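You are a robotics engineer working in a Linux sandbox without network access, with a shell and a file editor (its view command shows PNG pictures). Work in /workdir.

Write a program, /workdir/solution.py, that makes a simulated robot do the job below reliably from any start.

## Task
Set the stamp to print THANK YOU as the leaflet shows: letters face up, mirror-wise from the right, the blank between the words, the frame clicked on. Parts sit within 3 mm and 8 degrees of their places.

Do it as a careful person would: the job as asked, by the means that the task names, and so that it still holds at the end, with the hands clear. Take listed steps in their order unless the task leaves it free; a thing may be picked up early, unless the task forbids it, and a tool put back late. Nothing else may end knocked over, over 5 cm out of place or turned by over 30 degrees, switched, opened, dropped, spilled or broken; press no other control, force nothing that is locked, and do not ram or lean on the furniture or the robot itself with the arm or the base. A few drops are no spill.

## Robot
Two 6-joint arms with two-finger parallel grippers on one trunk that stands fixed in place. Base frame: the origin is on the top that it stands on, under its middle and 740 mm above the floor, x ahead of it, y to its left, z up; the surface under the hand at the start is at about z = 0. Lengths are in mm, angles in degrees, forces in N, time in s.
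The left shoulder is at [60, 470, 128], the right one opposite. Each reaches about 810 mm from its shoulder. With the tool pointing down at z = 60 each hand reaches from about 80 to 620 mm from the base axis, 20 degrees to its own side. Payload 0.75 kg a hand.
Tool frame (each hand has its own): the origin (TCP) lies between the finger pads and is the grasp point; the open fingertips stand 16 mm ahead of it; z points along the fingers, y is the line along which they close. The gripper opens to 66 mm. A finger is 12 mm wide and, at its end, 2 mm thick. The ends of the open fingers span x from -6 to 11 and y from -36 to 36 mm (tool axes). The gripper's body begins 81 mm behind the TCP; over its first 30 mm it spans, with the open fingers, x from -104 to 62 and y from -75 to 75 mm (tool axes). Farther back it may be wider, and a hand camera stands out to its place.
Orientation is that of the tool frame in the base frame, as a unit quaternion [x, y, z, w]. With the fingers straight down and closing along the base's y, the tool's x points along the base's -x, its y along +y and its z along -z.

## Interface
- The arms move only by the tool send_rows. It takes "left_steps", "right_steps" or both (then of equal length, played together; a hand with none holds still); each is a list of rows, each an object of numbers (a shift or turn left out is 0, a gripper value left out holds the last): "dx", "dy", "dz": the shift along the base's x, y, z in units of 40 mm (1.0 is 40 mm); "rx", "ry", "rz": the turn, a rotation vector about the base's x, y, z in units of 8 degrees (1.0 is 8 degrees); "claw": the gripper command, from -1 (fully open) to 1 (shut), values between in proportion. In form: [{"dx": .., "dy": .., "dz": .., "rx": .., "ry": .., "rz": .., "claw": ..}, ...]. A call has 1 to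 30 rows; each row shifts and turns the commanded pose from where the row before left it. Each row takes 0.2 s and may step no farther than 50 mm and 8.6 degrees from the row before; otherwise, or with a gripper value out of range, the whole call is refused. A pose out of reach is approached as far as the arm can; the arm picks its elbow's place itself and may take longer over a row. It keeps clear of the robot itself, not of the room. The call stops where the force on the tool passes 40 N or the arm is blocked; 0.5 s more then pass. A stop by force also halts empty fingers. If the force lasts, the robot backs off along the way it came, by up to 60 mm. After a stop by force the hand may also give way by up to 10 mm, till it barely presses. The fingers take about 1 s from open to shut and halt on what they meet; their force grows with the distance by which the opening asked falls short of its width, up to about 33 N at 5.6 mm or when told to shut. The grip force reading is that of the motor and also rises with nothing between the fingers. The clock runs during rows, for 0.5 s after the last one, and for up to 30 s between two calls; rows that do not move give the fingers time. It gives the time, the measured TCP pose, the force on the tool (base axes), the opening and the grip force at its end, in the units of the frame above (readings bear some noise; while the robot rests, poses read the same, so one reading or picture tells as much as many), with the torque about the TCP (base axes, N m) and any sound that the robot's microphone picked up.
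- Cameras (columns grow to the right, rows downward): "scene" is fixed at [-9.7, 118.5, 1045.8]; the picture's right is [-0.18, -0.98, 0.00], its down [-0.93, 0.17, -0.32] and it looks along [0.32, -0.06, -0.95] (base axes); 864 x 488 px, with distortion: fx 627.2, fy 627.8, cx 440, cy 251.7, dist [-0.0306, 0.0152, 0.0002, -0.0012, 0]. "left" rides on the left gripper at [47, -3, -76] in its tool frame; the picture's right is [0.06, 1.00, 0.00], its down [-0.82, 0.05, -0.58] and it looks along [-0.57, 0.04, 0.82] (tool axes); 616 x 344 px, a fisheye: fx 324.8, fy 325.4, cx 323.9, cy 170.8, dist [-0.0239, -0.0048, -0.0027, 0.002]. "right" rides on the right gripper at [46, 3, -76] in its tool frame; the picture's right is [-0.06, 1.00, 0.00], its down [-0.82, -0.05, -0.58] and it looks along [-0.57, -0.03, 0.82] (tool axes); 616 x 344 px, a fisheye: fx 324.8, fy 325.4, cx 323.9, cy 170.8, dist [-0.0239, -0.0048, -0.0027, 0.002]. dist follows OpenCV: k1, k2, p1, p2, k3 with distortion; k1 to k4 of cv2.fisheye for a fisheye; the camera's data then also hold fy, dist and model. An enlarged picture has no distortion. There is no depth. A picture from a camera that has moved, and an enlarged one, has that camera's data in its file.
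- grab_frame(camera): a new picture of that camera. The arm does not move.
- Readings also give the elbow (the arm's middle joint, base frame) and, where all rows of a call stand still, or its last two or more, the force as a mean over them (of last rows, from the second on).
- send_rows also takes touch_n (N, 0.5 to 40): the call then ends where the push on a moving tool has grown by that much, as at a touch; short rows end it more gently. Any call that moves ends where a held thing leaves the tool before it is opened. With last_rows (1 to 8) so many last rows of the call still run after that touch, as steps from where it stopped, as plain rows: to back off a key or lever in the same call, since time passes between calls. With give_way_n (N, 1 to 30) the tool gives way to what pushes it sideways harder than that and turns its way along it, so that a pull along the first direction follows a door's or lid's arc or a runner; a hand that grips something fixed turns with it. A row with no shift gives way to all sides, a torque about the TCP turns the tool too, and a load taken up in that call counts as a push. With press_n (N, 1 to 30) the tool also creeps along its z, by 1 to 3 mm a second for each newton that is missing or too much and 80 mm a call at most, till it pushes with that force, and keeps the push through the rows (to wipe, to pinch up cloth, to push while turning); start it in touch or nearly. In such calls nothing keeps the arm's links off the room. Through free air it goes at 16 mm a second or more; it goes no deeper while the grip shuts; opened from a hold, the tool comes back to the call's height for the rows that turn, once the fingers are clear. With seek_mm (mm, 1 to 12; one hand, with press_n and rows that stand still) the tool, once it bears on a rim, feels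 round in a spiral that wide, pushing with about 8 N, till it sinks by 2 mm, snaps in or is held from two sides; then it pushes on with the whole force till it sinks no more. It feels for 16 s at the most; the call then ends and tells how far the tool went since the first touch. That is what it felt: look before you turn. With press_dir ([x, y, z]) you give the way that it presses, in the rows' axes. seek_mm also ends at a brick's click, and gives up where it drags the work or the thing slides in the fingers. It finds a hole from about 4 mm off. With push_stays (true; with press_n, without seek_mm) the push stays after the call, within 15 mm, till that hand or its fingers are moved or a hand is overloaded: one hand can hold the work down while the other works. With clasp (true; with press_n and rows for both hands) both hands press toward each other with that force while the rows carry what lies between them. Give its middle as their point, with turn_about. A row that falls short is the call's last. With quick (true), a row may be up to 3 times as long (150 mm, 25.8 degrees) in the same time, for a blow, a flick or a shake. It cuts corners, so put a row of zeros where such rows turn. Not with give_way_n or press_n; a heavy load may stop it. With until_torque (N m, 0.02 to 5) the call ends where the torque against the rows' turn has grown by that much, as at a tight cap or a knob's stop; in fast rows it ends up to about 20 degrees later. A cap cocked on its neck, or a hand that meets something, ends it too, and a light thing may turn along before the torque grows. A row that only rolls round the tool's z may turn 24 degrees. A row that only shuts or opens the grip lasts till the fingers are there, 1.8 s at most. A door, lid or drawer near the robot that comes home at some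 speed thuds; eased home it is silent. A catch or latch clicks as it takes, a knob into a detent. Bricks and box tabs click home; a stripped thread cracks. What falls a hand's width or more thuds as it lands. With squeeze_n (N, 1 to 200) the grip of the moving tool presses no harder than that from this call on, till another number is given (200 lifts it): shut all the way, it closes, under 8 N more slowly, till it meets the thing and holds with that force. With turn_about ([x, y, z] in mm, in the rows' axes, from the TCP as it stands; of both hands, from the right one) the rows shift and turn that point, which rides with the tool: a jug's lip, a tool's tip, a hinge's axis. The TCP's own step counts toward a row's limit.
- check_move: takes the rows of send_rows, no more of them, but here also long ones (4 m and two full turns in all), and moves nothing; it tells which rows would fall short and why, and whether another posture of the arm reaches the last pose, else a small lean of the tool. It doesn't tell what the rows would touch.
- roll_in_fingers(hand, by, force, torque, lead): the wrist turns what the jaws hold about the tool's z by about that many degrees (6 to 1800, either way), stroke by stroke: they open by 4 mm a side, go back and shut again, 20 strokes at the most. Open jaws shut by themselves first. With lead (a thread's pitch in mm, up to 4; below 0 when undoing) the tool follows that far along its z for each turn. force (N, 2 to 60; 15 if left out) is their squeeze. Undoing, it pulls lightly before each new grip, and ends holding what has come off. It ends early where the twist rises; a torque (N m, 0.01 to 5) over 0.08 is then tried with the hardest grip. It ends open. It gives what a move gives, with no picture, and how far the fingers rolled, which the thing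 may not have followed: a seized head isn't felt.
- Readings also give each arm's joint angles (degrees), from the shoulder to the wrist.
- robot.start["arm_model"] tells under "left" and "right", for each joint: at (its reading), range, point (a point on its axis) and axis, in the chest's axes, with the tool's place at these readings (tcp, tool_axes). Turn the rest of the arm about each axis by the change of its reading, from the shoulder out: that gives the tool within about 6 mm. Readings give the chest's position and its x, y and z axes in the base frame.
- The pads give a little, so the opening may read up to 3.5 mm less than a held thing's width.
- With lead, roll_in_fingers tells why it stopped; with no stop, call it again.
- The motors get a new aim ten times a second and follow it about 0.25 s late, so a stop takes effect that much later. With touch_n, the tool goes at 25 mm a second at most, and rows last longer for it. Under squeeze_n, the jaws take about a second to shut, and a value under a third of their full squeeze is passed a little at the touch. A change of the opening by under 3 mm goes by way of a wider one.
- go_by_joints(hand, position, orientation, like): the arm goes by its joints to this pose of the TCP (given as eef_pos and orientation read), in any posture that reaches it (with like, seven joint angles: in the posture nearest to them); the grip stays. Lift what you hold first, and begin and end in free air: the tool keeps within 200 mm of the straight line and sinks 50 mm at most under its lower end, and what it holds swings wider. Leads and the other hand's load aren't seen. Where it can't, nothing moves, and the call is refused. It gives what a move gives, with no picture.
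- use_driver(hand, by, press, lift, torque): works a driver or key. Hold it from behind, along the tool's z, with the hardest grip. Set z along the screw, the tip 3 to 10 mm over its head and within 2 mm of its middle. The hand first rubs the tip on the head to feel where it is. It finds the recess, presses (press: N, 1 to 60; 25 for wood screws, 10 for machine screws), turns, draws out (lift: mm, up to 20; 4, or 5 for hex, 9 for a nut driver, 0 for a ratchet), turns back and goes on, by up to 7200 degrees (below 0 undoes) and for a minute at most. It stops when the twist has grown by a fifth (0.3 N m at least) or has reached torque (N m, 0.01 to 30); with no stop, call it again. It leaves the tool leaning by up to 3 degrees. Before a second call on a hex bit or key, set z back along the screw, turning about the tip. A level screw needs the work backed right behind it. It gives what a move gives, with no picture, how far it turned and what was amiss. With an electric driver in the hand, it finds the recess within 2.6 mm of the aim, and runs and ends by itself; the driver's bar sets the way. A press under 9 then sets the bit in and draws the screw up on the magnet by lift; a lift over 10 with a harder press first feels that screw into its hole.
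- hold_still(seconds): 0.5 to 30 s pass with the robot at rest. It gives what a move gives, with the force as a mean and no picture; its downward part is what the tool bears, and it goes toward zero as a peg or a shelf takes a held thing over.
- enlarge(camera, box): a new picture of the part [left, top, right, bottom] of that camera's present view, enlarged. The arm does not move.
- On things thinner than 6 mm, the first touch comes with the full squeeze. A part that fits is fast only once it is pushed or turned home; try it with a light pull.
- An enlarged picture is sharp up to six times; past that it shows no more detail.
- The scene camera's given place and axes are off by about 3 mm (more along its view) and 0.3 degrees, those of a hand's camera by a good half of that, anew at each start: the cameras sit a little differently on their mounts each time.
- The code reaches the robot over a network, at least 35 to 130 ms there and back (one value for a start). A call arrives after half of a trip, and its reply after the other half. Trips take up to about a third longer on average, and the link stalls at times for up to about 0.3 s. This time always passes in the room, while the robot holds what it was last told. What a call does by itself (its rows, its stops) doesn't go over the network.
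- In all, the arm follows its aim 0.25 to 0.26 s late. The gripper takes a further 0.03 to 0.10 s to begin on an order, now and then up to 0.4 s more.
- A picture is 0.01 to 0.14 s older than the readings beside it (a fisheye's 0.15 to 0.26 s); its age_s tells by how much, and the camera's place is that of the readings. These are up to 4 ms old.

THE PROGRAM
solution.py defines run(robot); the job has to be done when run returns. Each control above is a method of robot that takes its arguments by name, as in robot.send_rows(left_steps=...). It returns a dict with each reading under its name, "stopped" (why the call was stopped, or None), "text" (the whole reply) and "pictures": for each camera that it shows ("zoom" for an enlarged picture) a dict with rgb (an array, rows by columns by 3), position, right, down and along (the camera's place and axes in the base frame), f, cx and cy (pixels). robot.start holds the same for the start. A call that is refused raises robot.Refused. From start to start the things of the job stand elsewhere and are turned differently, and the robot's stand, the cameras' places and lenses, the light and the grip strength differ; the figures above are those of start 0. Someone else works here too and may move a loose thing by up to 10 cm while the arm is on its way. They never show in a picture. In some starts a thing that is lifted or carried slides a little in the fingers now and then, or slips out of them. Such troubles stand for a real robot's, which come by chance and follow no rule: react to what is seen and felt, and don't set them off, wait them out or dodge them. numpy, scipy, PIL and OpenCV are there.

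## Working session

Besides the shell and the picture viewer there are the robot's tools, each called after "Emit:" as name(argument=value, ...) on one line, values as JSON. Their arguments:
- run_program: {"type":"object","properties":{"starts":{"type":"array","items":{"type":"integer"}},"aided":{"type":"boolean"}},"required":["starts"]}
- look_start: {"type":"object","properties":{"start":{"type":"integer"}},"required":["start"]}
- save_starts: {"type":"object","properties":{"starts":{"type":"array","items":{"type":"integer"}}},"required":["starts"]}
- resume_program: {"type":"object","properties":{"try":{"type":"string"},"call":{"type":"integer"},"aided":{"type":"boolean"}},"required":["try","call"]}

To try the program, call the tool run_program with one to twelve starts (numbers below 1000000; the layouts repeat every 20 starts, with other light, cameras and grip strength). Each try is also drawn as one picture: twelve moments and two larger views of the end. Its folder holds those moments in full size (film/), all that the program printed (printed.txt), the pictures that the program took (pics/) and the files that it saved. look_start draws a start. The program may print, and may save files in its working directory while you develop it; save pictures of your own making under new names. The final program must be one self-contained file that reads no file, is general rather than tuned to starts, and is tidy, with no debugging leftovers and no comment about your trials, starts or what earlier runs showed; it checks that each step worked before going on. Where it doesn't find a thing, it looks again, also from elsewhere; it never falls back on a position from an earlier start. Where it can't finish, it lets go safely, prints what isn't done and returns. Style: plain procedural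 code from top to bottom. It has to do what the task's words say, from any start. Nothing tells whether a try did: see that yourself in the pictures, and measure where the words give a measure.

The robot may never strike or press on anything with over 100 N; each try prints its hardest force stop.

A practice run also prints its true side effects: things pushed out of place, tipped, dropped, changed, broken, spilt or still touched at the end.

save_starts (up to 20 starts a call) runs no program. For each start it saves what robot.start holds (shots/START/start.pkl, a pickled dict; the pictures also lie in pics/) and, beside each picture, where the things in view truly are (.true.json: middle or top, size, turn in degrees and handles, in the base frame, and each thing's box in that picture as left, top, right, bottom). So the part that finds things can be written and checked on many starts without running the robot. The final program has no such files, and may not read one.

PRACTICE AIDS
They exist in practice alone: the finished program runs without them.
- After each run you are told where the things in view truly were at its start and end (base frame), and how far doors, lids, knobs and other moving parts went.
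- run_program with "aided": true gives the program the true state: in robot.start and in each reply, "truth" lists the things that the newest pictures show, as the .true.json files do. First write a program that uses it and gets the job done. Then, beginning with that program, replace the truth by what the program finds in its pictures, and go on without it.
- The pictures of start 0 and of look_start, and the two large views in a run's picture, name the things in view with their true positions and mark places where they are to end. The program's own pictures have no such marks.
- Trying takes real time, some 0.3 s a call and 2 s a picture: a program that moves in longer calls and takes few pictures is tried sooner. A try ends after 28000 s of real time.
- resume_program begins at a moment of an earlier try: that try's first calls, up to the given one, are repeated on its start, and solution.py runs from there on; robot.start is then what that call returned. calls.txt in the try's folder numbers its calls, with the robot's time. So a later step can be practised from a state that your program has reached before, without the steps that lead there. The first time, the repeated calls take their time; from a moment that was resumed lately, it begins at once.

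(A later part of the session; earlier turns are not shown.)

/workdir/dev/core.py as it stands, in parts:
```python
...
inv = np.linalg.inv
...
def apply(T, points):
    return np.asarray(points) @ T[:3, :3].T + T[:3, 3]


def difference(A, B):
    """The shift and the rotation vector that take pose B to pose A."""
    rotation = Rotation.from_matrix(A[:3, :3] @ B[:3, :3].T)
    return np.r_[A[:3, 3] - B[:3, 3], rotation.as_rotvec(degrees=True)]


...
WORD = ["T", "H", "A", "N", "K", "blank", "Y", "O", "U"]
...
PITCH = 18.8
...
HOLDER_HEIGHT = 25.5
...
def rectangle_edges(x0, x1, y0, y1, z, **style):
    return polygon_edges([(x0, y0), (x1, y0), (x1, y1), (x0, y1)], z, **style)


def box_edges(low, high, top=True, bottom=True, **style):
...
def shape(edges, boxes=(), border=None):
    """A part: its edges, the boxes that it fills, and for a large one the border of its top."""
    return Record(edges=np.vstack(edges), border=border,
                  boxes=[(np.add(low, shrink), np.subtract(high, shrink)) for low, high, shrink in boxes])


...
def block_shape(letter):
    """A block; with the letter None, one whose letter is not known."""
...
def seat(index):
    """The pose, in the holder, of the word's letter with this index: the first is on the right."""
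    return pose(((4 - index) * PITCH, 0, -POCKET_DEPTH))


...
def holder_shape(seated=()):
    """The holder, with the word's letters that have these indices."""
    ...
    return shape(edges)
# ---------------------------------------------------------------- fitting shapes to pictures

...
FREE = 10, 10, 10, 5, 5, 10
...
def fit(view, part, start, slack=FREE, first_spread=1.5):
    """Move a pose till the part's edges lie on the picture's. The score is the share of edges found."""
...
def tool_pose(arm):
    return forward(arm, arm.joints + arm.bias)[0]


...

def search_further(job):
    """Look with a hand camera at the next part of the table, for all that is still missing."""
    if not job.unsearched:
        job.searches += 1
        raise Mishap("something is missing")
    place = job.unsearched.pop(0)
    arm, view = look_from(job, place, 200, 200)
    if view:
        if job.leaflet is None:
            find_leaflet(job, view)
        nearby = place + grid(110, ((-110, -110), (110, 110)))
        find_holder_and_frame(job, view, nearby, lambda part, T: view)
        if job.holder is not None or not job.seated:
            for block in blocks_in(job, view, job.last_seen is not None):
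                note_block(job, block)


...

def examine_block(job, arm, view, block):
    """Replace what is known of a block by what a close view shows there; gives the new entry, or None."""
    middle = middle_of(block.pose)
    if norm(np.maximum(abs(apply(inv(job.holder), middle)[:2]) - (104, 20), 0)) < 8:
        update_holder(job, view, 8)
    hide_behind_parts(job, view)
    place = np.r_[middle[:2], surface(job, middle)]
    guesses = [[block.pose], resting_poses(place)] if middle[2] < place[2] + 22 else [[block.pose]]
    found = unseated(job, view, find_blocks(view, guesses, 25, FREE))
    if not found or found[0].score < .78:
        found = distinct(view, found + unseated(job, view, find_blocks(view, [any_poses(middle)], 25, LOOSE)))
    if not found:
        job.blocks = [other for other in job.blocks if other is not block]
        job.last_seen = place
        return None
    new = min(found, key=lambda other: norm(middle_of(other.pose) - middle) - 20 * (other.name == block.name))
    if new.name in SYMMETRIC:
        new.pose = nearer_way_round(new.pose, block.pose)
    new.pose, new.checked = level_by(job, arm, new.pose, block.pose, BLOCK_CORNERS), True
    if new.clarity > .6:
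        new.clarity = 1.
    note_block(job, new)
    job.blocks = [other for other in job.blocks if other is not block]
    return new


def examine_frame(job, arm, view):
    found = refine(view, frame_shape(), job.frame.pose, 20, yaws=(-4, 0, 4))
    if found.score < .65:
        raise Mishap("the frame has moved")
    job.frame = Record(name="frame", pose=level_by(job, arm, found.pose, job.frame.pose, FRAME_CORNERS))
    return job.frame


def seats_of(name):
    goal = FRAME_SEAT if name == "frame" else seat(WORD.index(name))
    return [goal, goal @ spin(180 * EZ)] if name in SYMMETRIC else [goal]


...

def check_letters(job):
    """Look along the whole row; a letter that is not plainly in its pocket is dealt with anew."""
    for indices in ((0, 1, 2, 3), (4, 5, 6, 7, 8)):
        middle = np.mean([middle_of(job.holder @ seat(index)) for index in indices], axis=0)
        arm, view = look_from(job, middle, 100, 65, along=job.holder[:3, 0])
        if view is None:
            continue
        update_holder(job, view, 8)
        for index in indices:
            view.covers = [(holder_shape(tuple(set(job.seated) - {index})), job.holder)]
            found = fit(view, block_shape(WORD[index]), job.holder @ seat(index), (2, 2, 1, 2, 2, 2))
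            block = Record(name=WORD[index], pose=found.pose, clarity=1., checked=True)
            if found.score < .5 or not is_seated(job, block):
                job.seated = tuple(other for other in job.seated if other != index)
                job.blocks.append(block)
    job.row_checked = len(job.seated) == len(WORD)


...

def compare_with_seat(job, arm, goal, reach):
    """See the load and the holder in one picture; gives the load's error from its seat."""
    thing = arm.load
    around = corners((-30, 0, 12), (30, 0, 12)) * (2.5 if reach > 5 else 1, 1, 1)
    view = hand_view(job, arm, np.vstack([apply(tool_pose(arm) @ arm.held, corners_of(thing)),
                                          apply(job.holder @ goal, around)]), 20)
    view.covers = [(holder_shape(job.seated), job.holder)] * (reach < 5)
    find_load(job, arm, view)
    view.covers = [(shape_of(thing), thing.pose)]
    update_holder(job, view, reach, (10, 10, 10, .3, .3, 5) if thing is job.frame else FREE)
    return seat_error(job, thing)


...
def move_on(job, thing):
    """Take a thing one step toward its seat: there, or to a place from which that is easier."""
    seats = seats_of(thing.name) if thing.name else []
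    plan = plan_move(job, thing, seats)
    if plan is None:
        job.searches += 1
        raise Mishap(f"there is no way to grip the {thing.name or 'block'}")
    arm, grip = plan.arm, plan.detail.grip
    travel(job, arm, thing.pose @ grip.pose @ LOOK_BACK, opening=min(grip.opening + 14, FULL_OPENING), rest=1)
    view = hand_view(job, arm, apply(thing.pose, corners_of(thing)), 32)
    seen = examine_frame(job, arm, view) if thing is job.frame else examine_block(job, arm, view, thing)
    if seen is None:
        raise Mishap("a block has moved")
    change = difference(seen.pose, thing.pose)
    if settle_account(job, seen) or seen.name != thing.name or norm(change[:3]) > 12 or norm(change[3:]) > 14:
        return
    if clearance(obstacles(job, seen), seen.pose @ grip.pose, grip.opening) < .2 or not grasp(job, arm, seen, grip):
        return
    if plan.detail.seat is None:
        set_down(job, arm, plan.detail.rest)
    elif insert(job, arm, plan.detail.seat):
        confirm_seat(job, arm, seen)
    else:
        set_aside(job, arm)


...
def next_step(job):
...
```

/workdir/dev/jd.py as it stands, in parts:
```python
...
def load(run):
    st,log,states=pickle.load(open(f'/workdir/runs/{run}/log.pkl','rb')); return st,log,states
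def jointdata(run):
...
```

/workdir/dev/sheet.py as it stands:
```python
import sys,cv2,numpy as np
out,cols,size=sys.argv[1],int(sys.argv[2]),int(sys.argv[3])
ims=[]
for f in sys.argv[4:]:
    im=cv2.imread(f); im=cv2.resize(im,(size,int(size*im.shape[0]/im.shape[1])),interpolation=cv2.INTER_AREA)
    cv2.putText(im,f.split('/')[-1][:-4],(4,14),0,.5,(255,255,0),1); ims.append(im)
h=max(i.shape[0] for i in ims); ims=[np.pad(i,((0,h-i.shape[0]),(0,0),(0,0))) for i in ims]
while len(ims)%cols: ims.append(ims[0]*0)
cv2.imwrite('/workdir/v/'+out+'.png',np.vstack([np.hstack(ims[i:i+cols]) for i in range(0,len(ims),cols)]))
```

```bash
cd /workdir/dev; sed -i 's/if d.stop or .press_n. in d.kw: continue/if d.stop or "press_n" in d.kw or abs(d.cs[-1]-d.q1).max()>3.2: continue/; s/^D={}/D=pickle.load(open("\/tmp\/jd.pkl","rb"))/; /^for run in (/,/^pickle.dump/d' f2.py; python f2.py; python - <<'EOF'
from jd import *
np.set_printoptions(precision=1,suppress=True,linewidth=200)
D=pickle.load(open("/tmp/jd.pkl","rb"))
for run,ds in D.items():
    bad=[d for d in ds if abs(d.cs[-1]-d.q1).max()>3.2]
    print(run,len(ds),len(bad),[(d.n,d.hand[0]) for d in bad][:25])
EOF
```

```text
0 base 169 sd 0.34 sag -0.07 slack [0.35 0.15 0.26 0.26 0.43 0.29 0.41 0.27] [0.02]
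0 own 169 sd 0.34 sag -0.09 slack [0.42 0.23 0.35 0.33 0.51 0.37 0.49 0.35] [ 0.02 -0.04]
0 all 169 sd 0.33 sag -0.1 slack [0.35 0.13 0.29 0.29 0.46 0.3  0.47 0.29] [-0.02  0.01  0.05  0.05 -0.01  0.01 -0.04]
1 base 287 sd 0.48 sag -0.86 slack [0.72 0.66 0.67 0.6  0.78 0.54 0.48 0.61] [-0.23]
1 own 287 sd 0.48 sag -0.85 slack [0.77 0.71 0.72 0.64 0.83 0.61 0.54 0.66] [-0.23 -0.03]
1 all 287 sd 0.48 sag -0.86 slack [0.82 0.75 0.79 0.69 0.87 0.66 0.63 0.71] [-0.24  0.02 -0.03  0.04 -0.02  0.06  0.  ]
2 base 286 sd 0.55 sag -0.46 slack [0.34 0.53 0.58 0.34 0.74 0.7  0.59 0.47] [-0.01]
2 own 286 sd 0.55 sag -0.43 slack [0.15 0.37 0.41 0.18 0.56 0.48 0.42 0.29] [-0.01  0.09]
2 all 286 sd 0.54 sag -0.43 slack [0.37 0.55 0.59 0.38 0.75 0.7  0.58 0.55] [-0.   -0.   -0.1  -0.07 -0.03 -0.04  0.  ]
3 base 90 sd 0.46 sag -0.0 slack [ 0.21  0.24  0.07  0.07 -0.12  0.16  0.22  0.33] [-0.04]
3 own 90 sd 0.45 sag -0.0 slack [0.41 0.38 0.12 0.16 0.11 0.3  0.31 0.53] [-0.03 -0.13]
3 all 90 sd 0.42 sag -0.01 slack [0.36 0.27 0.08 0.12 0.03 0.29 0.32 0.4 ] [ 0.04 -0.06 -0.12 -0.12 -0.08 -0.04  0.03]
4 base 297 sd 0.57 sag -0.08 slack [-0.02  0.15  0.17  0.    0.07  0.18  0.13  0.15] [0.02]
4 own 297 sd 0.57 sag -0.09 slack [-0.12  0.07  0.11 -0.07 -0.02  0.11  0.05  0.05] [0.01 0.04]
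4 all 297 sd 0.55 sag -0.16 slack [-0.14  0.03  0.08 -0.08 -0.05  0.08  0.04  0.05] [ 0.04 -0.02  0.12  0.06  0.01  0.1  -0.01]
010_start0 282 0 []
010_start1 268 26 [(324, 'r'), (326, 'r'), (327, 'r'), (328, 'r'), (329, 'r'), (330, 'r'), (338, 'r'), (340, 'r'), (341, 'r'), (342, 'r'), (343, 'r'), (344, 'r'), (357, 'r'), (359, 'r'), (361, 'r'), (363, 'r'), (364, 'r'), (366, 'r'), (368, 'r'), (369, 'r'), (371, 'r'), (373, 'r'), (375, 'r'), (376, 'r'), (378, 'r')]
010_start3 211 70 [(169, 'l'), (171, 'l'), (177, 'l'), (194, 'l'), (196, 'l'), (198, 'l'), (207, 'l'), (209, 'l'), (212, 'l'), (214, 'l'), (216, 'l'), (228, 'l'), (230, 'l'), (235, 'l'), (236, 'l'), (237, 'l'), (258, 'l'), (272, 'l'), (277, 'l'), (278, 'l'), (279, 'l'), (280, 'l'), (288, 'l'), (289, 'l'), (315, 'l')]
010_start6 109 0 []
```

```bash
cd /workdir/dev; python - <<'EOF'
from jd import *
np.set_printoptions(precision=1,suppress=True,linewidth=200)
D=pickle.load(open("/tmp/jd.pkl","rb"))
for d in D['010_start1']:
    if 296<d.n<335: print(d.n,d.hand[0],len(d.cs)-1,'c-q',d.cs[-1]-d.q1,'cart',d.J@(d.cs[-1]-d.q1),d.stop and d.stop[:30])
print()
for d in D['010_start0']:
    st=np.diff(d.cs,axis=0); mv=np.where(abs(st).max(1)>1e-3)[0]
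    if d.hand=='right' and len(mv)>6 and d.n<300: print(d.n,len(d.cs)-1,'rest',len(st)-1-mv[-1],'c-q',d.cs[-1]-d.q1,'last',st[mv[-1]],'prev',st[mv[-2]])
EOF
```

```text
298 r 3 c-q [ 0.6 -0.4 -0.  -0.2 -0.3  1.1] cart [-2.2  2.6  2.6  0.7 -0.4 -0.4] None
299 r 4 c-q [ 0.5 -0.5  0.3 -0.3 -0.5  0.8] cart [-2.1  1.6  1.9  0.7 -0.4 -0.1] None
300 r 4 c-q [ 0.5 -0.5  0.3 -0.3 -0.6  0.8] cart [-2.   1.6  2.   0.7 -0.4 -0.1] None
301 r 14 c-q [ 0.5 -0.5 -1.1 -0.3  0.3  0.8] cart [-2.8  4.8 10.6  1.3 -0.6 -0.2] stopped in row 14 (right hand)
302 r 1 c-q [ 0.  -1.  -0.4  0.   0.1  0.1] cart [ 0.2  1.7 11.3  1.3 -0.3 -0.1] None
303 r 15 c-q [ 0.5 -0.3  1.4 -1.2 -1.4  0.4] cart [-0.  -2.5 -6.2 -1.2 -0.1 -0.2] None
319 l 13 c-q [ 0.2 -0.2 -1.   0.2 -0.2  0.2] cart [-0.3 -5.6  6.2 -1.3 -0.4  0. ] None
321 l 4 c-q [ 0.2 -0.2 -0.8  0.2 -0.2  0.6] cart [-1.6 -4.4  5.5 -1.1 -0.1  0.4] None
323 l 14 c-q [-0.3 -0.1 -1.  -0.1  0.1 -0.4] cart [ 2.1  1.9  5.7  0.2 -1.1 -0.1] None
324 r 28 c-q [ 0.1 -1.3  3.2  0.5 -4.9 -0.8] cart [-1.1  1.4 -4.   2.9 -0.9  0.3] None
326 r 4 c-q [ 0.4 -0.9  3.8  0.4 -5.3 -0.5] cart [-3.8 -0.9 -9.3  2.4 -0.8  0.2] None
327 r 6 c-q [ 0.4 -0.5  3.2  0.6 -5.  -0.8] cart [-3.4 -0.  -9.1  2.3 -0.7  0.3] None
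328 r 4 c-q [ 0.3 -0.6  2.9  0.6 -4.7 -0.7] cart [-3.   0.7 -7.   2.3 -0.6  0.2] None
329 r 2 c-q [ 0.3 -0.6  2.8  0.6 -4.6 -0.6] cart [-2.9  0.6 -6.8  2.3 -0.6  0.1] None
330 r 4 c-q [-0.1 -2.2  2.8  0.  -4.7  0.2] cart [ 2.7  2.   5.5  3.8 -1.4 -0.9] None
331 r 26 c-q [ 0.1 -0.6  0.6  0.2 -0.3  0.1] cart [-1.6 -1.   2.4  0.5  0.  -0.1] None
333 r 4 c-q [-0.3  1.2 -0.3  0.2 -0.  -0.6] cart [ 2.   0.1 -7.9 -0.7  0.3  0.2] None
334 r 6 c-q [-0.2  1.2 -0.5  0.1 -0.3 -0.5] cart [ 2.5  1.7 -6.9 -0.4  0.1  0.2] None

22 12 rest 1 c-q [ 0.1 -0.3 -1.   0.   0.1  0.1] last [ 3.1  5.7 -6.2 -0.   0.8  3.1] prev [ 3.6  5.4 -5.3  0.  -0.1  3.6]
24 12 rest 1 c-q [ 0.1 -0.3 -1.1 -0.2 -0.1 -0.2] last [-4.2  3.4 -3.1 -0.1 -0.2 -4.3] prev [-4.5  3.  -2.3 -0.1 -0.6 -4.6]
29 29 rest 2 c-q [ 0.2 -0.3 -0.3 -0.1  0.3 -0.2] last [-0.   0.5  1.9  0.  -1.7  0.5] prev [ 1.6  0.9 -1.4 -0.1  0.5 -5.8]
38 24 rest 0 c-q [-0.  -0.4 -1.2 -0.   0.2  0.5] last [-4.1  0.  -1.4  0.   1.3  3.1] prev [-4.1 -0.2 -1.2  0.   1.4  3.1]
50 16 rest 1 c-q [ 0.1 -0.1 -1.7 -0.   0.1 -0.3] last [  1.7   7.5 -10.6   0.    3.1  -0.3] prev [ 1.9  6.8 -8.8  0.   2.  -0.5]
55 26 rest 2 c-q [ 0.  -0.6 -0.1  0.   0.   0. ] last [ 0.   1.6  0.9  0.  -1.5  0.6] prev [-1.1 -0.5  0.8 -0.  -0.2 -8.3]
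64 25 rest 1 c-q [ 0.3 -0.7 -0.9 -0.4  0.   0.3] last [ 0.1  1.  -1.5 -0.9  0.1  7.6] prev [ 0.1  0.9 -1.5 -0.9  0.1  7.6]
69 11 rest 2 c-q [ 0.  -1.  -0.4 -0.3  0.2  0. ] last [ 0.   1.4  0.6 -0.3 -1.1  0.6] prev [ 3.1 -4.6  6.9 -0.4 -0.4  4.3]
78 12 rest 0 c-q [ 0.   0.3 -1.7  0.1  0.4 -0.4] last [-11.4   1.3  -3.1   2.6   2.6 -13.3] prev [-11.1  -1.   -2.2   2.5   2.7 -13. ]
91 21 rest 2 c-q [ 0.2 -0.4 -0.6  0.   0.2  0.1] last [ 0.   1.6  1.9 -0.7 -3.3  1.1] prev [-0.   1.3  3.4 -1.  -3.5  1.3]
101 15 rest 2 c-q [-0.2 -0.8 -0.2 -0.3 -0.2  0.2] last [-0.   1.4  0.7 -0.2 -1.3  0.5] prev [-1.9 -2.   3.2 -1.5  0.1  6.1]
123 19 rest 2 c-q [ 0.1 -0.7 -0.2  0.5 -0.1 -0.8] last [ 0.   1.3  2.2  0.2 -3.5 -0.4] prev [-0.   1.   3.9  0.2 -3.9 -0.4]
133 20 rest 2 c-q [-0.2 -0.6 -0.1 -0.2 -0.   0.3] last [-0.   1.5  0.7 -0.2 -1.4  0.4] prev [-1.1 -1.3  2.2 -1.6  0.   6.6]
142 12 rest 0 c-q [-0.8  0.4 -2.1  0.4  0.7 -1.2] last [ -9.8   1.7  -3.1   1.6   2.7 -11.1] prev [ -9.7  -0.5  -2.3   1.6   2.8 -11. ]
154 26 rest 1 c-q [ 0.1 -0.2 -1.7  0.3  0.6 -0.4] last [ 1.   4.6 -6.7  0.   2.1 -6.2] prev [ 1.1  4.3 -5.9  0.   1.6 -6.2]
159 11 rest 2 c-q [-0.1 -0.7 -0.5  0.   0.3 -0. ] last [-0.   1.7  0.7 -0.  -1.2 -0. ] prev [-3.6 -3.2  4.8 -0.  -1.5 -2. ]
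168 8 rest 1 c-q [-0.1 -1.3 -0.4  0.2  0.4  0.4] last [-5.8 -0.6  0.5  0.1  0.5  1.6] prev [-5.7 -1.2  1.2  0.1  0.   1.8]
173 13 rest 2 c-q [ 0.1 -0.4 -0.6 -0.   0.3 -0.1] last [-0.   0.4  2.1  0.  -1.3 -0. ] prev [ 4.2  3.4 -4.8 -0.1  1.5 -3.1]
182 14 rest 1 c-q [ 0.2 -0.5 -1.3  0.2  0.1  0.4] last [ 0.   1.5 -2.7  0.2  0.8  7.1] prev [ 0.   1.5 -2.6  0.2  0.8  7.1]
189 27 rest 1 c-q [ 0.2 -0.6 -1.3 -0.   0.4  0.5] last [ 0.   0.2 -0.6 -0.   0.5  7.3] prev [ 0.   0.2 -0.6 -0.   0.5  7.3]
194 30 rest 0 c-q [ 0.2 -1.8 -0.5  0.   0.4 -0. ] last [ 0.  -0.6  1.  -0.  -0.3 -7.3] prev [ 0.  -0.6  1.   0.  -0.4 -7.3]
195 13 rest 2 c-q [ 0.3 -0.6 -0.5  0.   0.4 -0. ] last [-0.   1.5  0.7 -0.  -1.2  0. ] prev [ 0.  -0.6  0.9 -0.  -0.3 -7.3]
204 8 rest 1 c-q [ 0.2 -0.7 -1.2 -0.3  0.4 -0.1] last [-2.4  4.4 -7.2 -0.6  1.1 -7.8] prev [-2.6  3.9 -6.1 -0.5  0.5 -8. ]
207 29 rest 0 c-q [-0.8 -0.4 -1.9  0.4  1.  -0.2] last [-3.7 -0.7 -0.6  0.1  1.7  3.5] prev [-3.5 -0.9 -0.4  0.2  1.8  3.7]
223 15 rest 1 c-q [ 0.1 -0.4 -1.9  0.2  0.8 -0.6] last [-0.   0.1  1.4  0.  -0.8  0. ] prev [  1.2   8.5 -12.6   0.2   3.7  -2. ]
249 17 rest 2 c-q [ 0.1 -0.1 -0.9 -0.   0.9  0.4] last [ 0.   3.1  2.1 -0.4 -5.2  0.7] prev [ 0.   3.9  2.5 -0.3 -5.5  0.6]
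254 28 rest 1 c-q [-0.  -0.3 -0.6  0.2  0.6  0. ] last [ 0.   1.3  1.5  0.  -2.5 -0.5] prev [-0.7  1.  -0.9  0.8  1.2 -8.3]
261 21 rest 2 c-q [ 0.1  0.2 -0.5 -0.1  0.3  0.1] last [ 0.   3.1  1.2 -0.4 -3.5  2.5] prev [-0.   4.5  1.5 -0.3 -3.6  2.4]
266 9 rest 1 c-q [-0.1 -0.9 -0.4  0.3  0.2 -0.1] last [-4.2 -3.4  3.   4.6 -4.4 -5.9] prev [-4.3 -3.3  2.6  4.5 -4.1 -5.9]
271 28 rest 2 c-q [-0.3 -0.2 -0.6  0.   0.2  0.3] last [-0.   0.7  1.6  0.  -2.   0. ] prev [-0.1  1.  -1.4 -0.   0.4  7.1]
280 12 rest 0 c-q [ 0.5  0.3 -1.9  0.1  0.7  0.4] last [-8.6  1.5 -3.8  0.1  2.3 -9.2] prev [-8.9  2.  -3.   0.1  2.5 -9.5]
```

```bash
cd /workdir/runs/010_start0; python ../../dev/sheet.py a 3 616 o032_cmp.jpg o034_cmp.jpg o037_conf.jpg o138_cmp.jpg o141_conf.jpg o434_row.jpg
```

```text
(no output)
```

View /workdir/v/a.png

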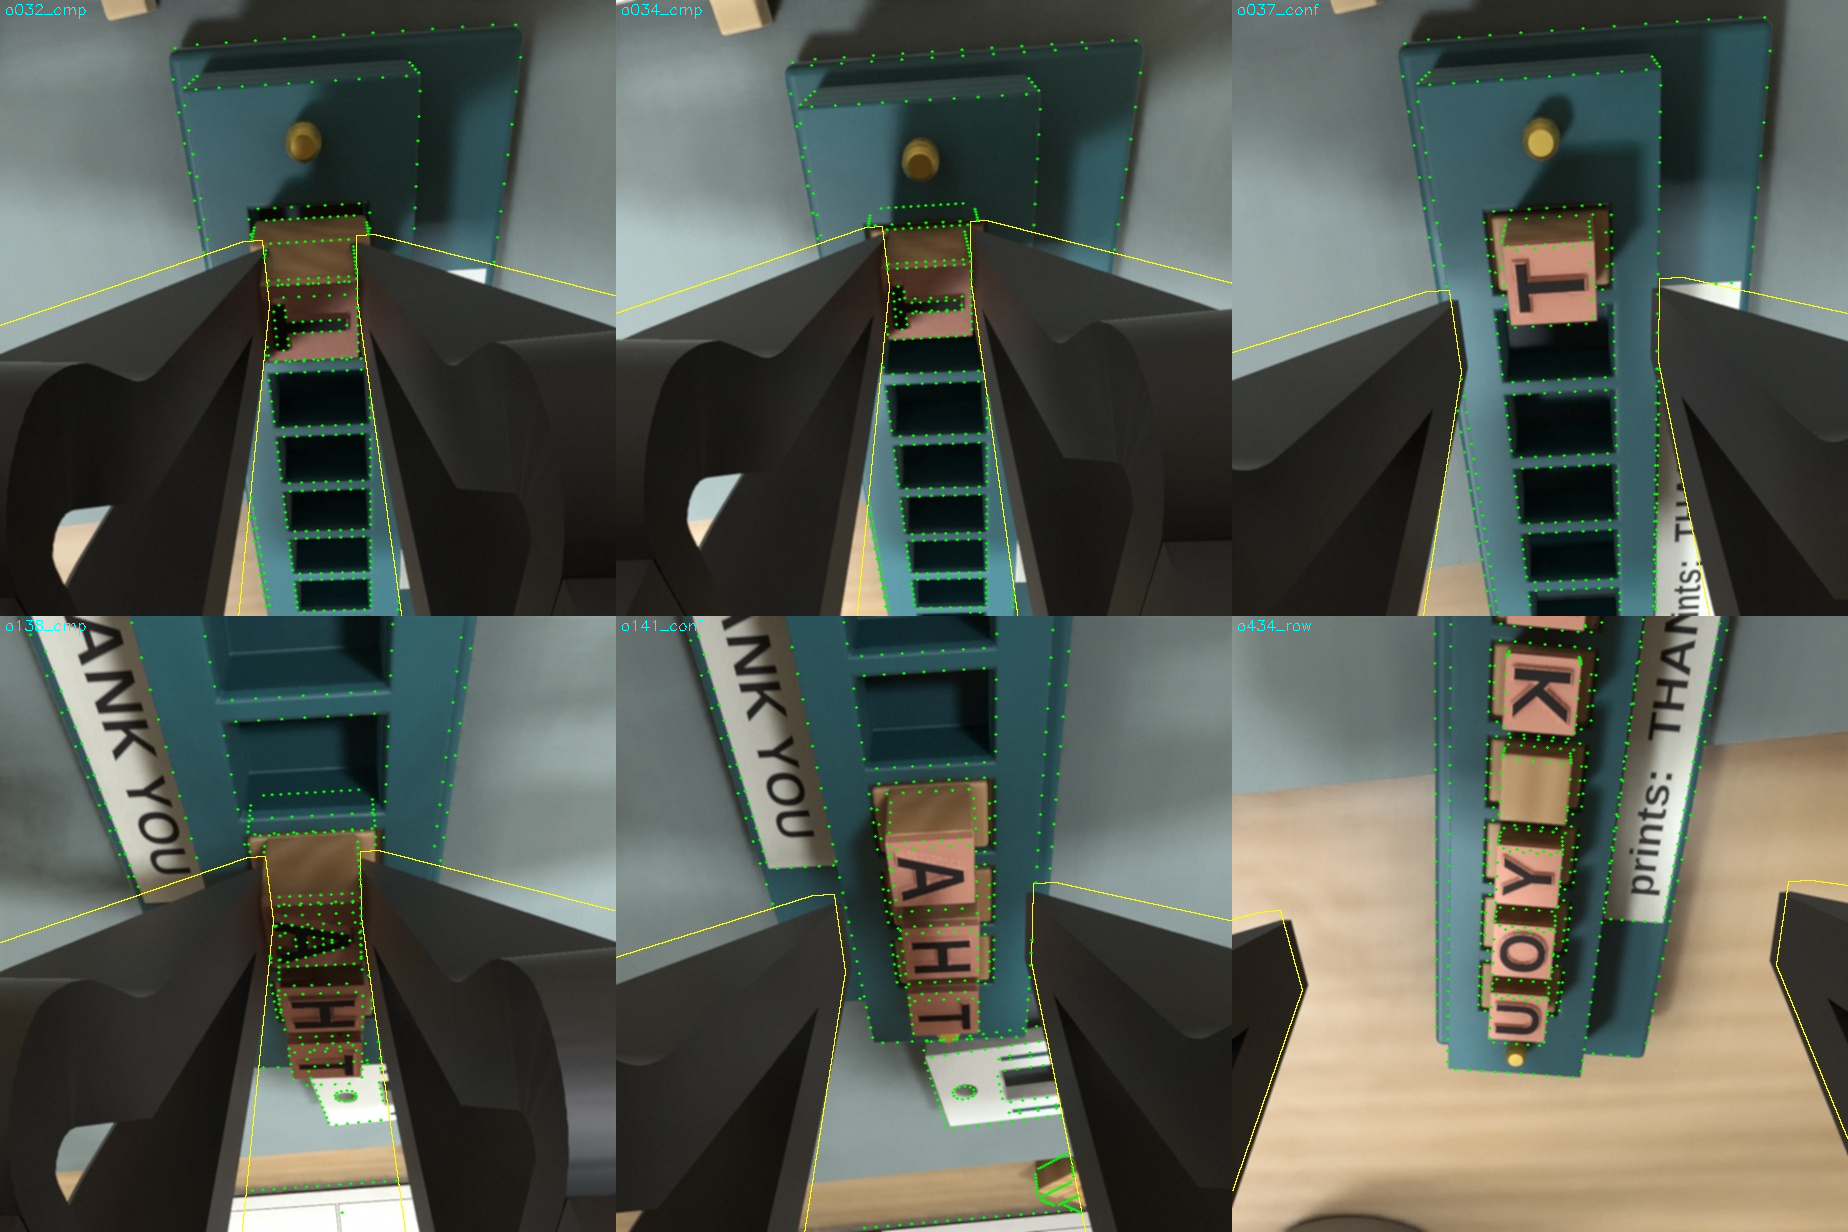

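```bash
cd /workdir; cp -r dev/src dev/src_v2; cp dev/core.py dev/core_v2.py; cd dev; cat > replay.py <<'EOF'
"""replay.py run core : collects the hand views of a run with the poses fitted in them -> runs/RUN/views.pkl"""
import sys,pickle,importlib,cv2,numpy as np
run=sys.argv[1]; C=importlib.import_module(sys.argv[2])
st,log,states=pickle.load(open(f'/workdir/runs/{run}/log.pkl','rb'))
class Stop(Exception): pass
class Replay:
    def __init__(s,n): s.n=n; s.start=st
    def __getattr__(s,name):
        def call(**kw):
            if s.n>=len(log) or log[s.n][0]!=name or kw.get('camera')=='scene': raise Stop
            r=dict(log[s.n][2]); r['pictures']={c:dict(p,rgb=cv2.imdecode(p['rgb'],1)) for c,p in r['pictures'].items()}; s.n+=1; return r
        return call
out=[]; last={}
hv=C.hand_view
def hand_view(job,arm,*a,**k):
    v=hv(job,arm,*a,**k); last.update(v=v,n=job.robot.n,hand=arm.hand,tool=C.tool_pose(arm),opening=arm.opening); return v
C.hand_view=hand_view
def hook(name,thing):
    f=getattr(C,name)
    def g(job,*a,**k):
        before=job.holder; t0=thing(job,*a); p0=t0 and t0.pose; seated=job.seated; r=None
        try: r=f(job,*a,**k); return r
        finally:
            t=r if name.startswith('examine') else thing(job,*a); v=last['v']
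            out.append(dict(kind=name,n=last['n'],hand=last['hand'],tool=last['tool'],opening=last['opening'],png=log[last['n']-1][2]['pictures']['zoom']['rgb'],camera=v.camera,focal=v.focal,centre=v.centre,mask=cv2.imencode('.png',v.masked)[1],
              holder0=before,holder=job.holder,seated=seated,name=t and t.name,pose=t and t.pose,pose0=p0,board=job.board,run=run))
    setattr(C,name,g)
hook('compare_with_seat',lambda job,arm,*a:arm.load); hook('confirm_seat',lambda job,arm,t:t); hook('examine_block',lambda job,arm,v,b:b); hook('examine_frame',lambda job,*a:job.frame)
hook('check_letters',lambda job:None); hook('search_further',lambda job:None)
for n,s in states:
    job=pickle.loads(s)
    if job.upset or n>int(sys.argv[3]): continue
    job.robot=Replay(n)
    try: C.next_step(job)
    except (Stop,C.Mishap): pass
    except Exception as e: print(n,repr(e))
pickle.dump(out,open(f'/workdir/runs/{run}/views.pkl','wb')); print(run,len(out))
EOF
(python replay.py 010_start0 core_v2 999; python replay.py 010_start3 core_v2 160) & (python replay.py 010_start1 core_v2 420;  python replay.py 010_start6 core_v2 170); wait
```

```text
010_start1 108
010_start0 119
010_start6 56
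010_start3 32
```

```bash
cd /workdir/dev; cat >> lib.py <<'EOF'
def views(*runs,kind=None):
    out=[]
    for run in runs:
        for d in pickle.load(open(f'/workdir/runs/{run}/views.pkl','rb')):
            if kind is None or d['kind'] in kind: out.append(Record(**d))
    return out
def view_of(d):
    return Record(camera=d.camera,image=cv2.imdecode(d.png,1).astype(np.float32),blurred={},maps={},focal=d.focal,centre=d.centre,masked=cv2.imdecode(d.mask,0),covers=[])
R10=('010_start0','010_start1','010_start3','010_start6')
EOF
cat > f3.py <<'EOF'
from lib import *
np.set_printoptions(precision=2,suppress=True,linewidth=200)
def holder_var(seated,rim):
    body, plate = ((-104, -20, -17.6), (104, 20, 0)), ((-108.4, -42.1, -HOLDER_HEIGHT), (108.4, 26, -19))
    edges = box_edges(*body, bottom=False, spacing=4) + box_edges(*plate, radius=2, spacing=6, weight=.4)
    edges += rectangle_edges(-60.1, 60.1, -39.5, -22.4, -17.6, spacing=3)
    boxes = [(*body, .1), (*plate, .7)]
    if rim is not None:
      boxes[0]=((-104,-20,-17.6),(104,20,-rim[2]-.05),.1)
      for x in PITCH * np.arange(-4, 5):
        edges += rectangle_edges(x - rim[0], x + rim[0], -rim[1], rim[1], -rim[2], spacing=3)
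    for index in seated:
        block, place = block_shape("blank" if WORD[index] == "blank" else None), seat(index)[:3, 3]
        boxes += [(low + place, high + place, 0) for low, high in block.boxes]
    return shape(edges, boxes)
ds=[d for d in views(*R10,kind=['confirm_seat']) if d.name!='frame' and d.run!='010_start3']
for rim in ((7.92,11.49,0),(7.6,11.1,.4),(7.4,10.9,.6),None):
    E=[]
    for d in ds:
        v=view_of(d); v.covers=[(block_shape(d.name),d.pose)]
        H=fit(v,holder_var(d.seated,rim),d.holder,FREE,1)
        v.covers=[(holder_shape(d.seated),H.pose)]
        Bk=fit(v,block_shape(d.name),d.pose,FREE,1)
        e=min([difference(inv(H.pose)@Bk.pose,g) for g in seats_of(d.name)],key=norm)
        eye=apply(inv(H.pose),d.camera[:3,3])-seat(WORD.index(d.name))[:3,3]; s=np.sign(eye[0])
        E.append(np.r_[e[0]*s,e[1],e[2],e[3],e[4]*s,H.score,np.degrees(np.arctan2(abs(eye[0]),eye[2]-15))])
    E=np.array(E); print(rim,'mean',E.mean(0),'sd',E.std(0))
    if rim and rim[2]==0: print(E[:,[0,2,4,6]].T)
EOF
python f3.py
```

```text
(7.92, 11.49, 0) mean [ 1.18  0.    0.7  -0.    0.21  0.83 21.67] sd [0.55 0.29 0.43 0.19 0.65 0.05 8.46]
[[ 0.84  0.66  2.14  0.52  1.18  0.9   1.54  2.11  0.69 -0.08  0.99  1.76  1.01  0.99  1.09  1.22  1.21  2.38  1.42  1.11  1.45  1.39  0.59]
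 [ 1.27  0.69  0.96  0.93  1.    0.24  1.77  0.67  1.07  0.24  0.64  0.62  0.4   1.29  0.21  0.34  0.42  0.33  1.18 -0.01  1.    0.29  0.64]
 [ 0.62  1.58 -0.1   0.77  0.71  0.38 -0.64  0.09  1.37  0.11  0.32 -0.01  0.02  0.38 -0.04 -0.15 -0.47 -1.63  0.01  0.47 -0.11  0.35  0.82]
 [19.67 19.78 35.24 18.53 18.58 18.91 19.61 37.39 17.35  0.04 18.99 25.1  19.3  17.72 19.67 17.63 17.84 19.99 20.03 41.84 19.53 35.6  20.02]]
(7.6, 11.1, 0.4) mean [ 1.38  0.    0.62 -0.24  0.12  0.65 21.81] sd [0.62 0.38 0.84 0.56 0.93 0.04 8.64]
(7.4, 10.9, 0.6) mean [ 1.46  0.    1.12  0.17 -0.08  0.71 21.57] sd [0.62 0.35 0.64 0.43 1.08 0.08 8.37]
None mean [ 1.23  0.01  0.92 -0.09 -0.21  0.82 21.4 ] sd [0.57 0.33 0.59 0.4  0.95 0.08 8.41]
```

```bash
cd /workdir/dev; python - <<'EOF'
from jd import *
st,log,_=load('010_start0')
T={}
for n,(name,kw,r) in enumerate(log):
    for t in r.get('truth') or []: T[t['name']]=t
for k in ('letter holder','letter t block','letter k block','blank spacer block','letter u block','retaining frame','letter l block','stamp project board'): print({a:b for a,b in T[k].items() if a!='box'})
print([t for t in st['truth'] if 'frame' in t['name']])
EOF
```

```text
{'name': 'letter holder', 'centre': [241.0, -111.0, 25.0], 'size': [216.0, 68.0, 32.0], 'yaw': -10.0, 'tilt': 0, 'foot_top_z': [9.0, 41.0]}
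{'name': 'letter t block', 'centre': [316.0, -115.0, 38.0], 'size': [14.0, 21.0, 29.0], 'yaw': -10.0, 'tilt': 0, 'foot_top_z': [23.0, 52.0]}
{'name': 'letter k block', 'centre': [242.0, -102.0, 38.0], 'size': [14.0, 21.0, 29.0], 'yaw': -10.0, 'tilt': 0, 'foot_top_z': [23.0, 52.0]}
{'name': 'blank spacer block', 'centre': [224.0, -99.0, 36.0], 'size': [14.0, 21.0, 26.0], 'yaw': 170.0, 'tilt': 0, 'foot_top_z': [23.0, 49.0]}
{'name': 'letter u block', 'centre': [168.0, -89.0, 38.0], 'size': [14.0, 21.0, 29.0], 'yaw': -10.0, 'tilt': 0, 'foot_top_z': [23.0, 52.0]}
{'name': 'retaining frame', 'centre': [242.0, -103.0, 38.0], 'size': [208.0, 40.0, 6.0], 'yaw': 170.0, 'tilt': 0, 'foot_top_z': [35.0, 41.0]}
{'name': 'letter l block', 'centre': [340.0, -235.0, 24.0], 'size': [14.0, 21.0, 29.0], 'yaw': 94.0, 'tilt': 0, 'foot_top_z': [9.0, 38.0]}
{'name': 'stamp project board', 'centre': [340.0, -25.0, 9.0], 'size': [620.0, 240.0, 17.0], 'yaw': -90.0, 'tilt': 0, 'foot_top_z': [0.0, 17.0]}
[{'name': 'retaining frame', 'centre': [385.0, -25.0, 20.0], 'size': [208.0, 40.0, 6.0], 'yaw': -90.0, 'tilt': 0, 'foot_top_z': [17.0, 23.0]}]
```

```bash
cd /workdir/dev; cat > f4.py <<'EOF'
from lib import *
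exec(open('f3.py').read().split('ds=[')[0].split('linewidth=200)')[1])
np.set_printoptions(precision=2,suppress=True,linewidth=200)
def scaled(part,s):
    e=part.edges.copy(); e[:,:3]*=s; return Record(edges=e,boxes=[(a*s,b*s) for a,b in part.boxes],border=None)
ds=[d for d in views(*R10,kind=['confirm_seat']) if d.name!='frame' and d.run!='010_start3']
stuck=[d for d in views('010_start0','010_start6',kind=['compare_with_seat']) if (d.run[-1],d.n) in {('0',108),('0',116),('0',121),('0',348),('0',341),('6',107),('6',66)}]
inn=[d for d in views('010_start0','010_start6',kind=['compare_with_seat']) if (d.run[-1],d.n) in {('0',34),('0',60),('0',138),('0',164),('0',178),('0',200),('0',276),('0',427),('6',39),('6',90),('6',117),('6',134)}]
for group in (ds,stuck,inn):
  Hs=[]
  for d in group:
    v=view_of(d); v.covers=[(block_shape(d.name),d.pose)]; Hs.append((v,fit(v,holder_var(d.seated,(7.92,11.49,0)),d.holder,FREE,1)))
  for s in ((1,1,1),(1.015,)*3,(1.025,)*3,(1.02,1.02,1.0),(1.025,1.025,1.012),(1.03,1.02,1.012),(1.015,1.025,1.012)):
    E=[]
    for d,(v,H) in zip(group,Hs):
        v.covers=[(holder_shape(d.seated),H.pose)]; part=scaled(block_shape(d.name),np.array(s))
        Bk=fit(v,part,d.pose,FREE,1.2); Bk=fit(v,part,Bk.pose,FREE,.6)
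        e=min([difference(inv(H.pose)@Bk.pose,g) for g in seats_of(d.name)],key=norm)
        eye=apply(inv(H.pose),d.camera[:3,3])-seat(WORD.index(d.name))[:3,3]; sg=np.sign(eye[0])
        E.append(np.r_[e[0]*sg,e[1],e[2]-10.1,e[3],e[4]*sg,Bk.score*10])
    E=np.array(E); print(s,'mean',E.mean(0),'sd',E.std(0))
  print()
EOF
python f4.py
```

```text
(1, 1, 1) mean [ 1.17  0.   -9.4  -0.01  0.22  8.86] sd [0.56 0.29 0.43 0.19 0.67 0.42]
(1.015, 1.015, 1.015) mean [  0.49  -0.   -11.32  -0.05   0.23   8.92] sd [0.67 0.39 0.52 0.48 0.86 0.43]
(1.025, 1.025, 1.025) mean [ -0.43  -0.05 -12.98  -0.15   0.84   9.03] sd [0.36 0.28 0.37 0.36 0.42 0.44]
(1.02, 1.02, 1.0) mean [  0.29  -0.05 -11.45  -0.14   0.24   8.93] sd [0.63 0.28 0.52 0.27 0.86 0.44]
(1.025, 1.025, 1.012) mean [ -0.29  -0.06 -12.53  -0.16   0.69   9.02] sd [0.45 0.28 0.49 0.39 0.6  0.46]
(1.03, 1.02, 1.012) mean [  0.16  -0.06 -12.32  -0.17  -0.02   8.99] sd [0.37 0.28 0.49 0.3  0.41 0.43]
(1.015, 1.025, 1.012) mean [ -0.43  -0.08 -12.15  -0.2    1.26   8.89] sd [0.61 0.32 0.53 0.49 0.94 0.54]

(1, 1, 1) mean [-2.31  0.47  1.19  0.68  0.41  7.86] sd [1.34 2.19 0.4  0.41 1.11 0.54]
(1.015, 1.015, 1.015) mean [-3.45  0.45 -0.2   0.59  0.44  7.75] sd [1.52 2.25 0.51 0.58 1.27 0.56]
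(1.025, 1.025, 1.025) mean [-3.84  0.44 -0.96  0.55  0.15  7.88] sd [1.53 2.21 0.5  0.56 1.27 0.54]
(1.02, 1.02, 1.0) mean [-3.13  0.48  0.15  0.65 -0.29  7.84] sd [1.28 2.16 0.34 0.4  1.09 0.56]
(1.025, 1.025, 1.012) mean [-3.76  0.46 -0.59  0.59  0.01  7.81] sd [1.49 2.21 0.45 0.55 1.25 0.57]
(1.03, 1.02, 1.012) mean [-3.69  0.55 -0.51  0.79  0.01  7.75] sd [1.52 2.06 0.49 0.29 1.28 0.59]
(1.015, 1.025, 1.012) mean [-3.6   0.46 -0.39  0.62  0.15  7.82] sd [1.5  2.21 0.47 0.56 1.23 0.57]

(1, 1, 1) mean [ 1.02 -0.16 -9.45 -0.45  0.08  8.02] sd [0.84 0.67 0.95 1.59 1.02 0.53]
(1.015, 1.015, 1.015) mean [  0.28  -0.06 -11.    -0.34   0.16   8.09] sd [0.84 0.64 0.95 1.57 1.07 0.54]
(1.025, 1.025, 1.025) mean [ -0.4   -0.09 -12.16  -0.43   0.34   8.08] sd [0.89 0.65 1.08 1.49 1.15 0.53]
(1.02, 1.02, 1.0) mean [  0.3   -0.07 -10.6   -0.37   0.07   8.06] sd [1.03 0.75 1.2  1.79 0.9  0.5 ]
(1.025, 1.025, 1.012) mean [ -0.25  -0.11 -11.65  -0.49   0.26   8.13] sd [0.98 0.7  1.19 1.62 1.21 0.43]
(1.03, 1.02, 1.012) mean [ -0.01  -0.07 -11.65  -0.4   -0.21   8.09] sd [0.71 0.66 0.94 1.5  1.03 0.49]
(1.015, 1.025, 1.012) mean [ -0.09   0.   -11.14  -0.28   0.57   8.12] sd [1.27 0.74 1.26 1.76 1.16 0.49]
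```

```bash
cd /workdir/runs/010_start3; python ../../dev/sheet.py a 4 460 o018_calib.jpg o020_calib.jpg o030_cmp.jpg o032_cmp.jpg o037_conf.jpg o040_exam.jpg o144_cmp.jpg o146_cmp.jpg; ls | head -30
```

```text
calls.txt
film
film.png
log.pkl
log.txt
o017_calib.jpg
o020_calib.jpg
o022_exam.jpg
o024_exam.jpg
o030_cmp.jpg
o032_cmp.jpg
o034_cmp.jpg
o037_conf.jpg
o040_exam.jpg
o040_mishap.jpg
o053_exam.jpg
o053_mishap.jpg
o064_mishap.jpg
o078_exam.jpg
o082_exam.jpg
o084_exam.jpg
o086_exam.jpg
o088_exam.jpg
o091_exam.jpg
o093_exam.jpg
o096_exam.jpg
o098_exam.jpg
o100_exam.jpg
o102_exam.jpg
o105_exam.jpg[ WARN:0@0.007] global loadsave.cpp:275 findDecoder imread_('o018_calib.jpg'): can't open/read file: check file path/integrity
Traceback (most recent call last):
  File "/workdir/runs/010_start3/../../dev/sheet.py", line 5, in <module>
    im=cv2.imread(f); im=cv2.resize(im,(size,int(size*im.shape[0]/im.shape[1])),interpolation=cv2.INTER_AREA)
                                                      ^^^^^^^^
AttributeError: 'NoneType' object has no attribute 'shape'
```

View /workdir/v/a.png

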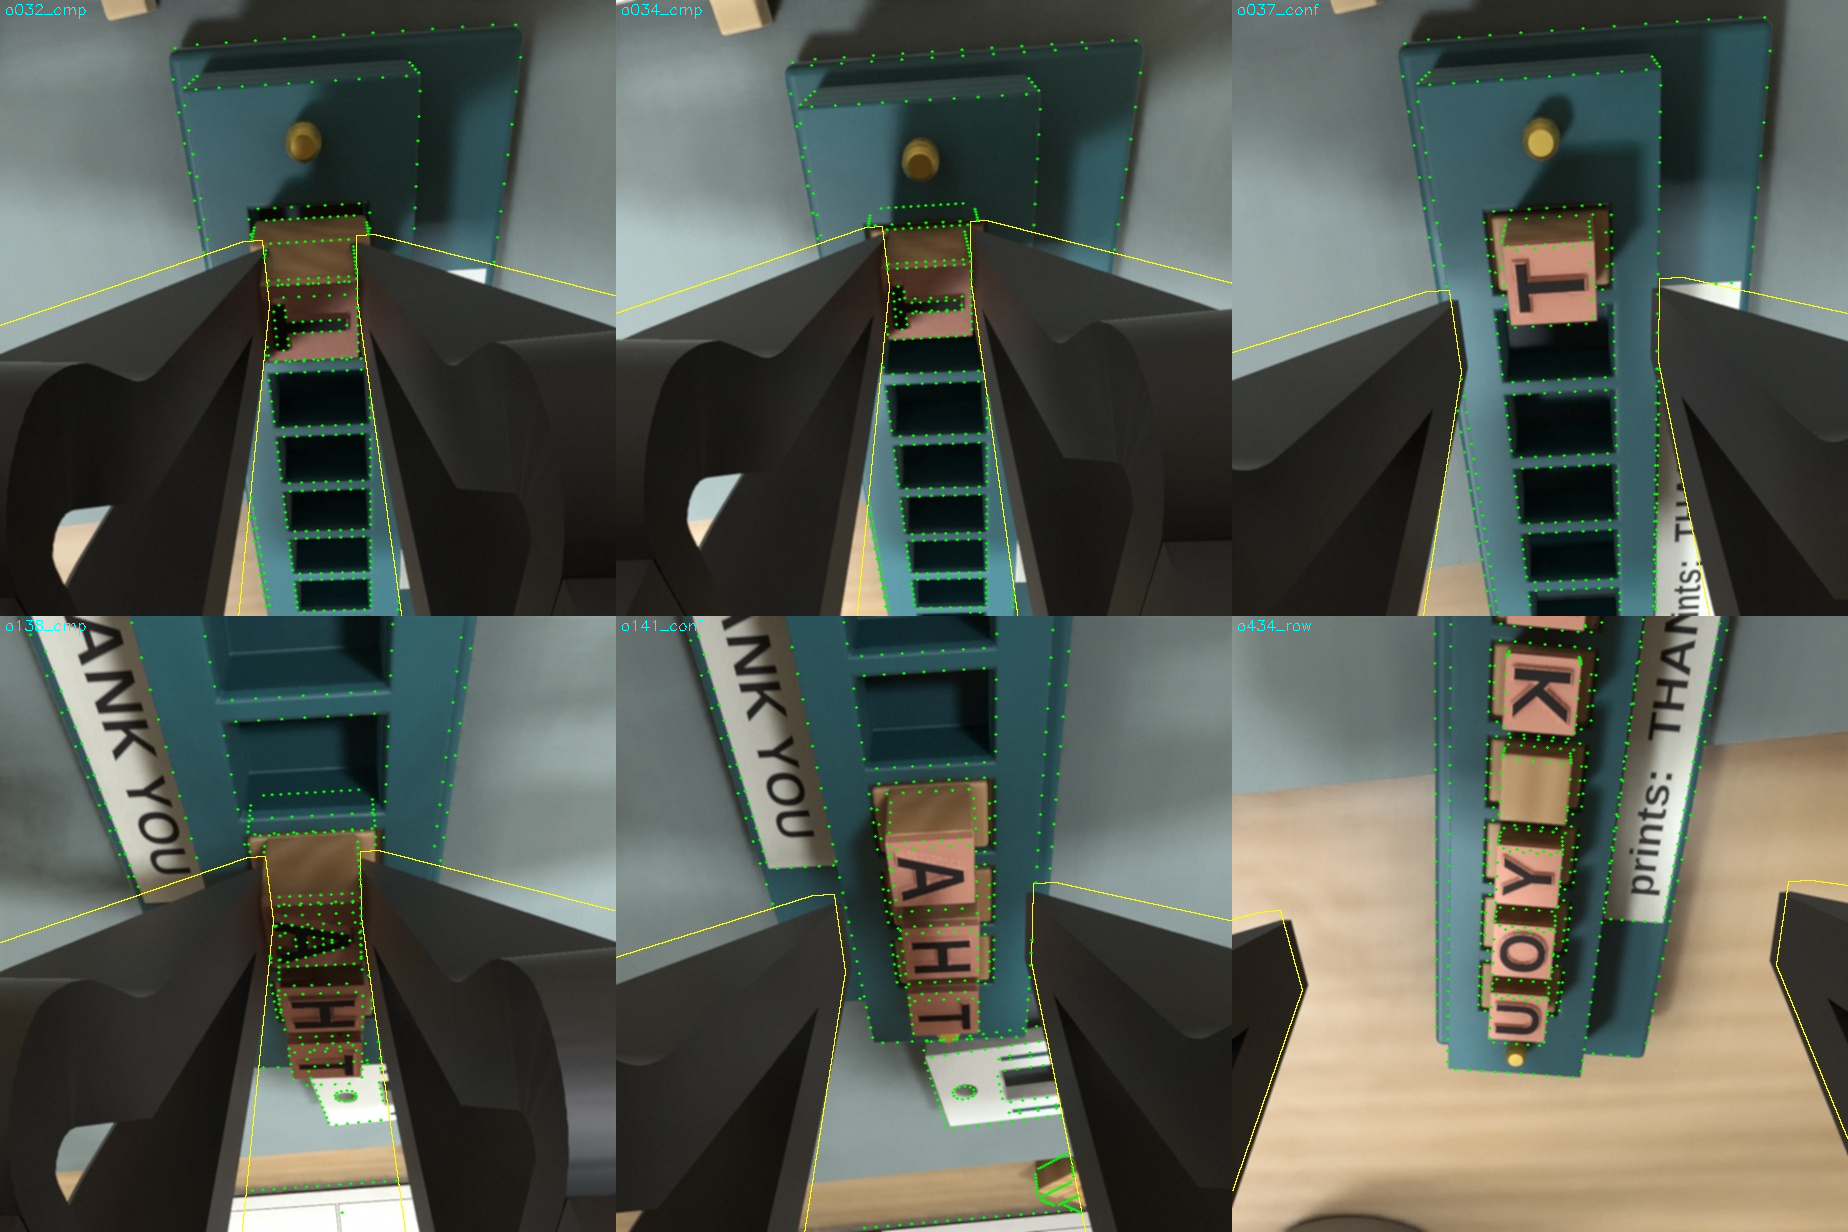

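```bash
cd /workdir/runs/010_start3; python ../../dev/sheet.py a 4 380 o017_calib.jpg o020_calib.jpg o030_cmp.jpg o032_cmp.jpg o037_conf.jpg o040_exam.jpg o144_cmp.jpg o146_cmp.jpg && echo ok; grep -n -E 'holder \[' log.txt | head -5 | sed -E 's/.*(holder \[.*)/\1/'
```

```text
ok
holder [240.9  36.2  36. ] h169.7 z[-0.0, -0.0, 1.0]
holder [244.2  33.8  36.4] h170.5 z[0.01, -0.02, 1.0] sc [0.78, 0.78, 0.47]
holder [243.7  33.6  35.8] h170.6 z[0.03, -0.03, 1.0] sc [0.87, 0.64, 0.65]
holder [241.3  33.9  37.7] h170.6 z[-0.02, -0.02, 1.0] sc [0.87, 0.69, 0.69]
holder [240.9  35.8  35.8] h170.2 z[-0.0, -0.0, 1.0]
```

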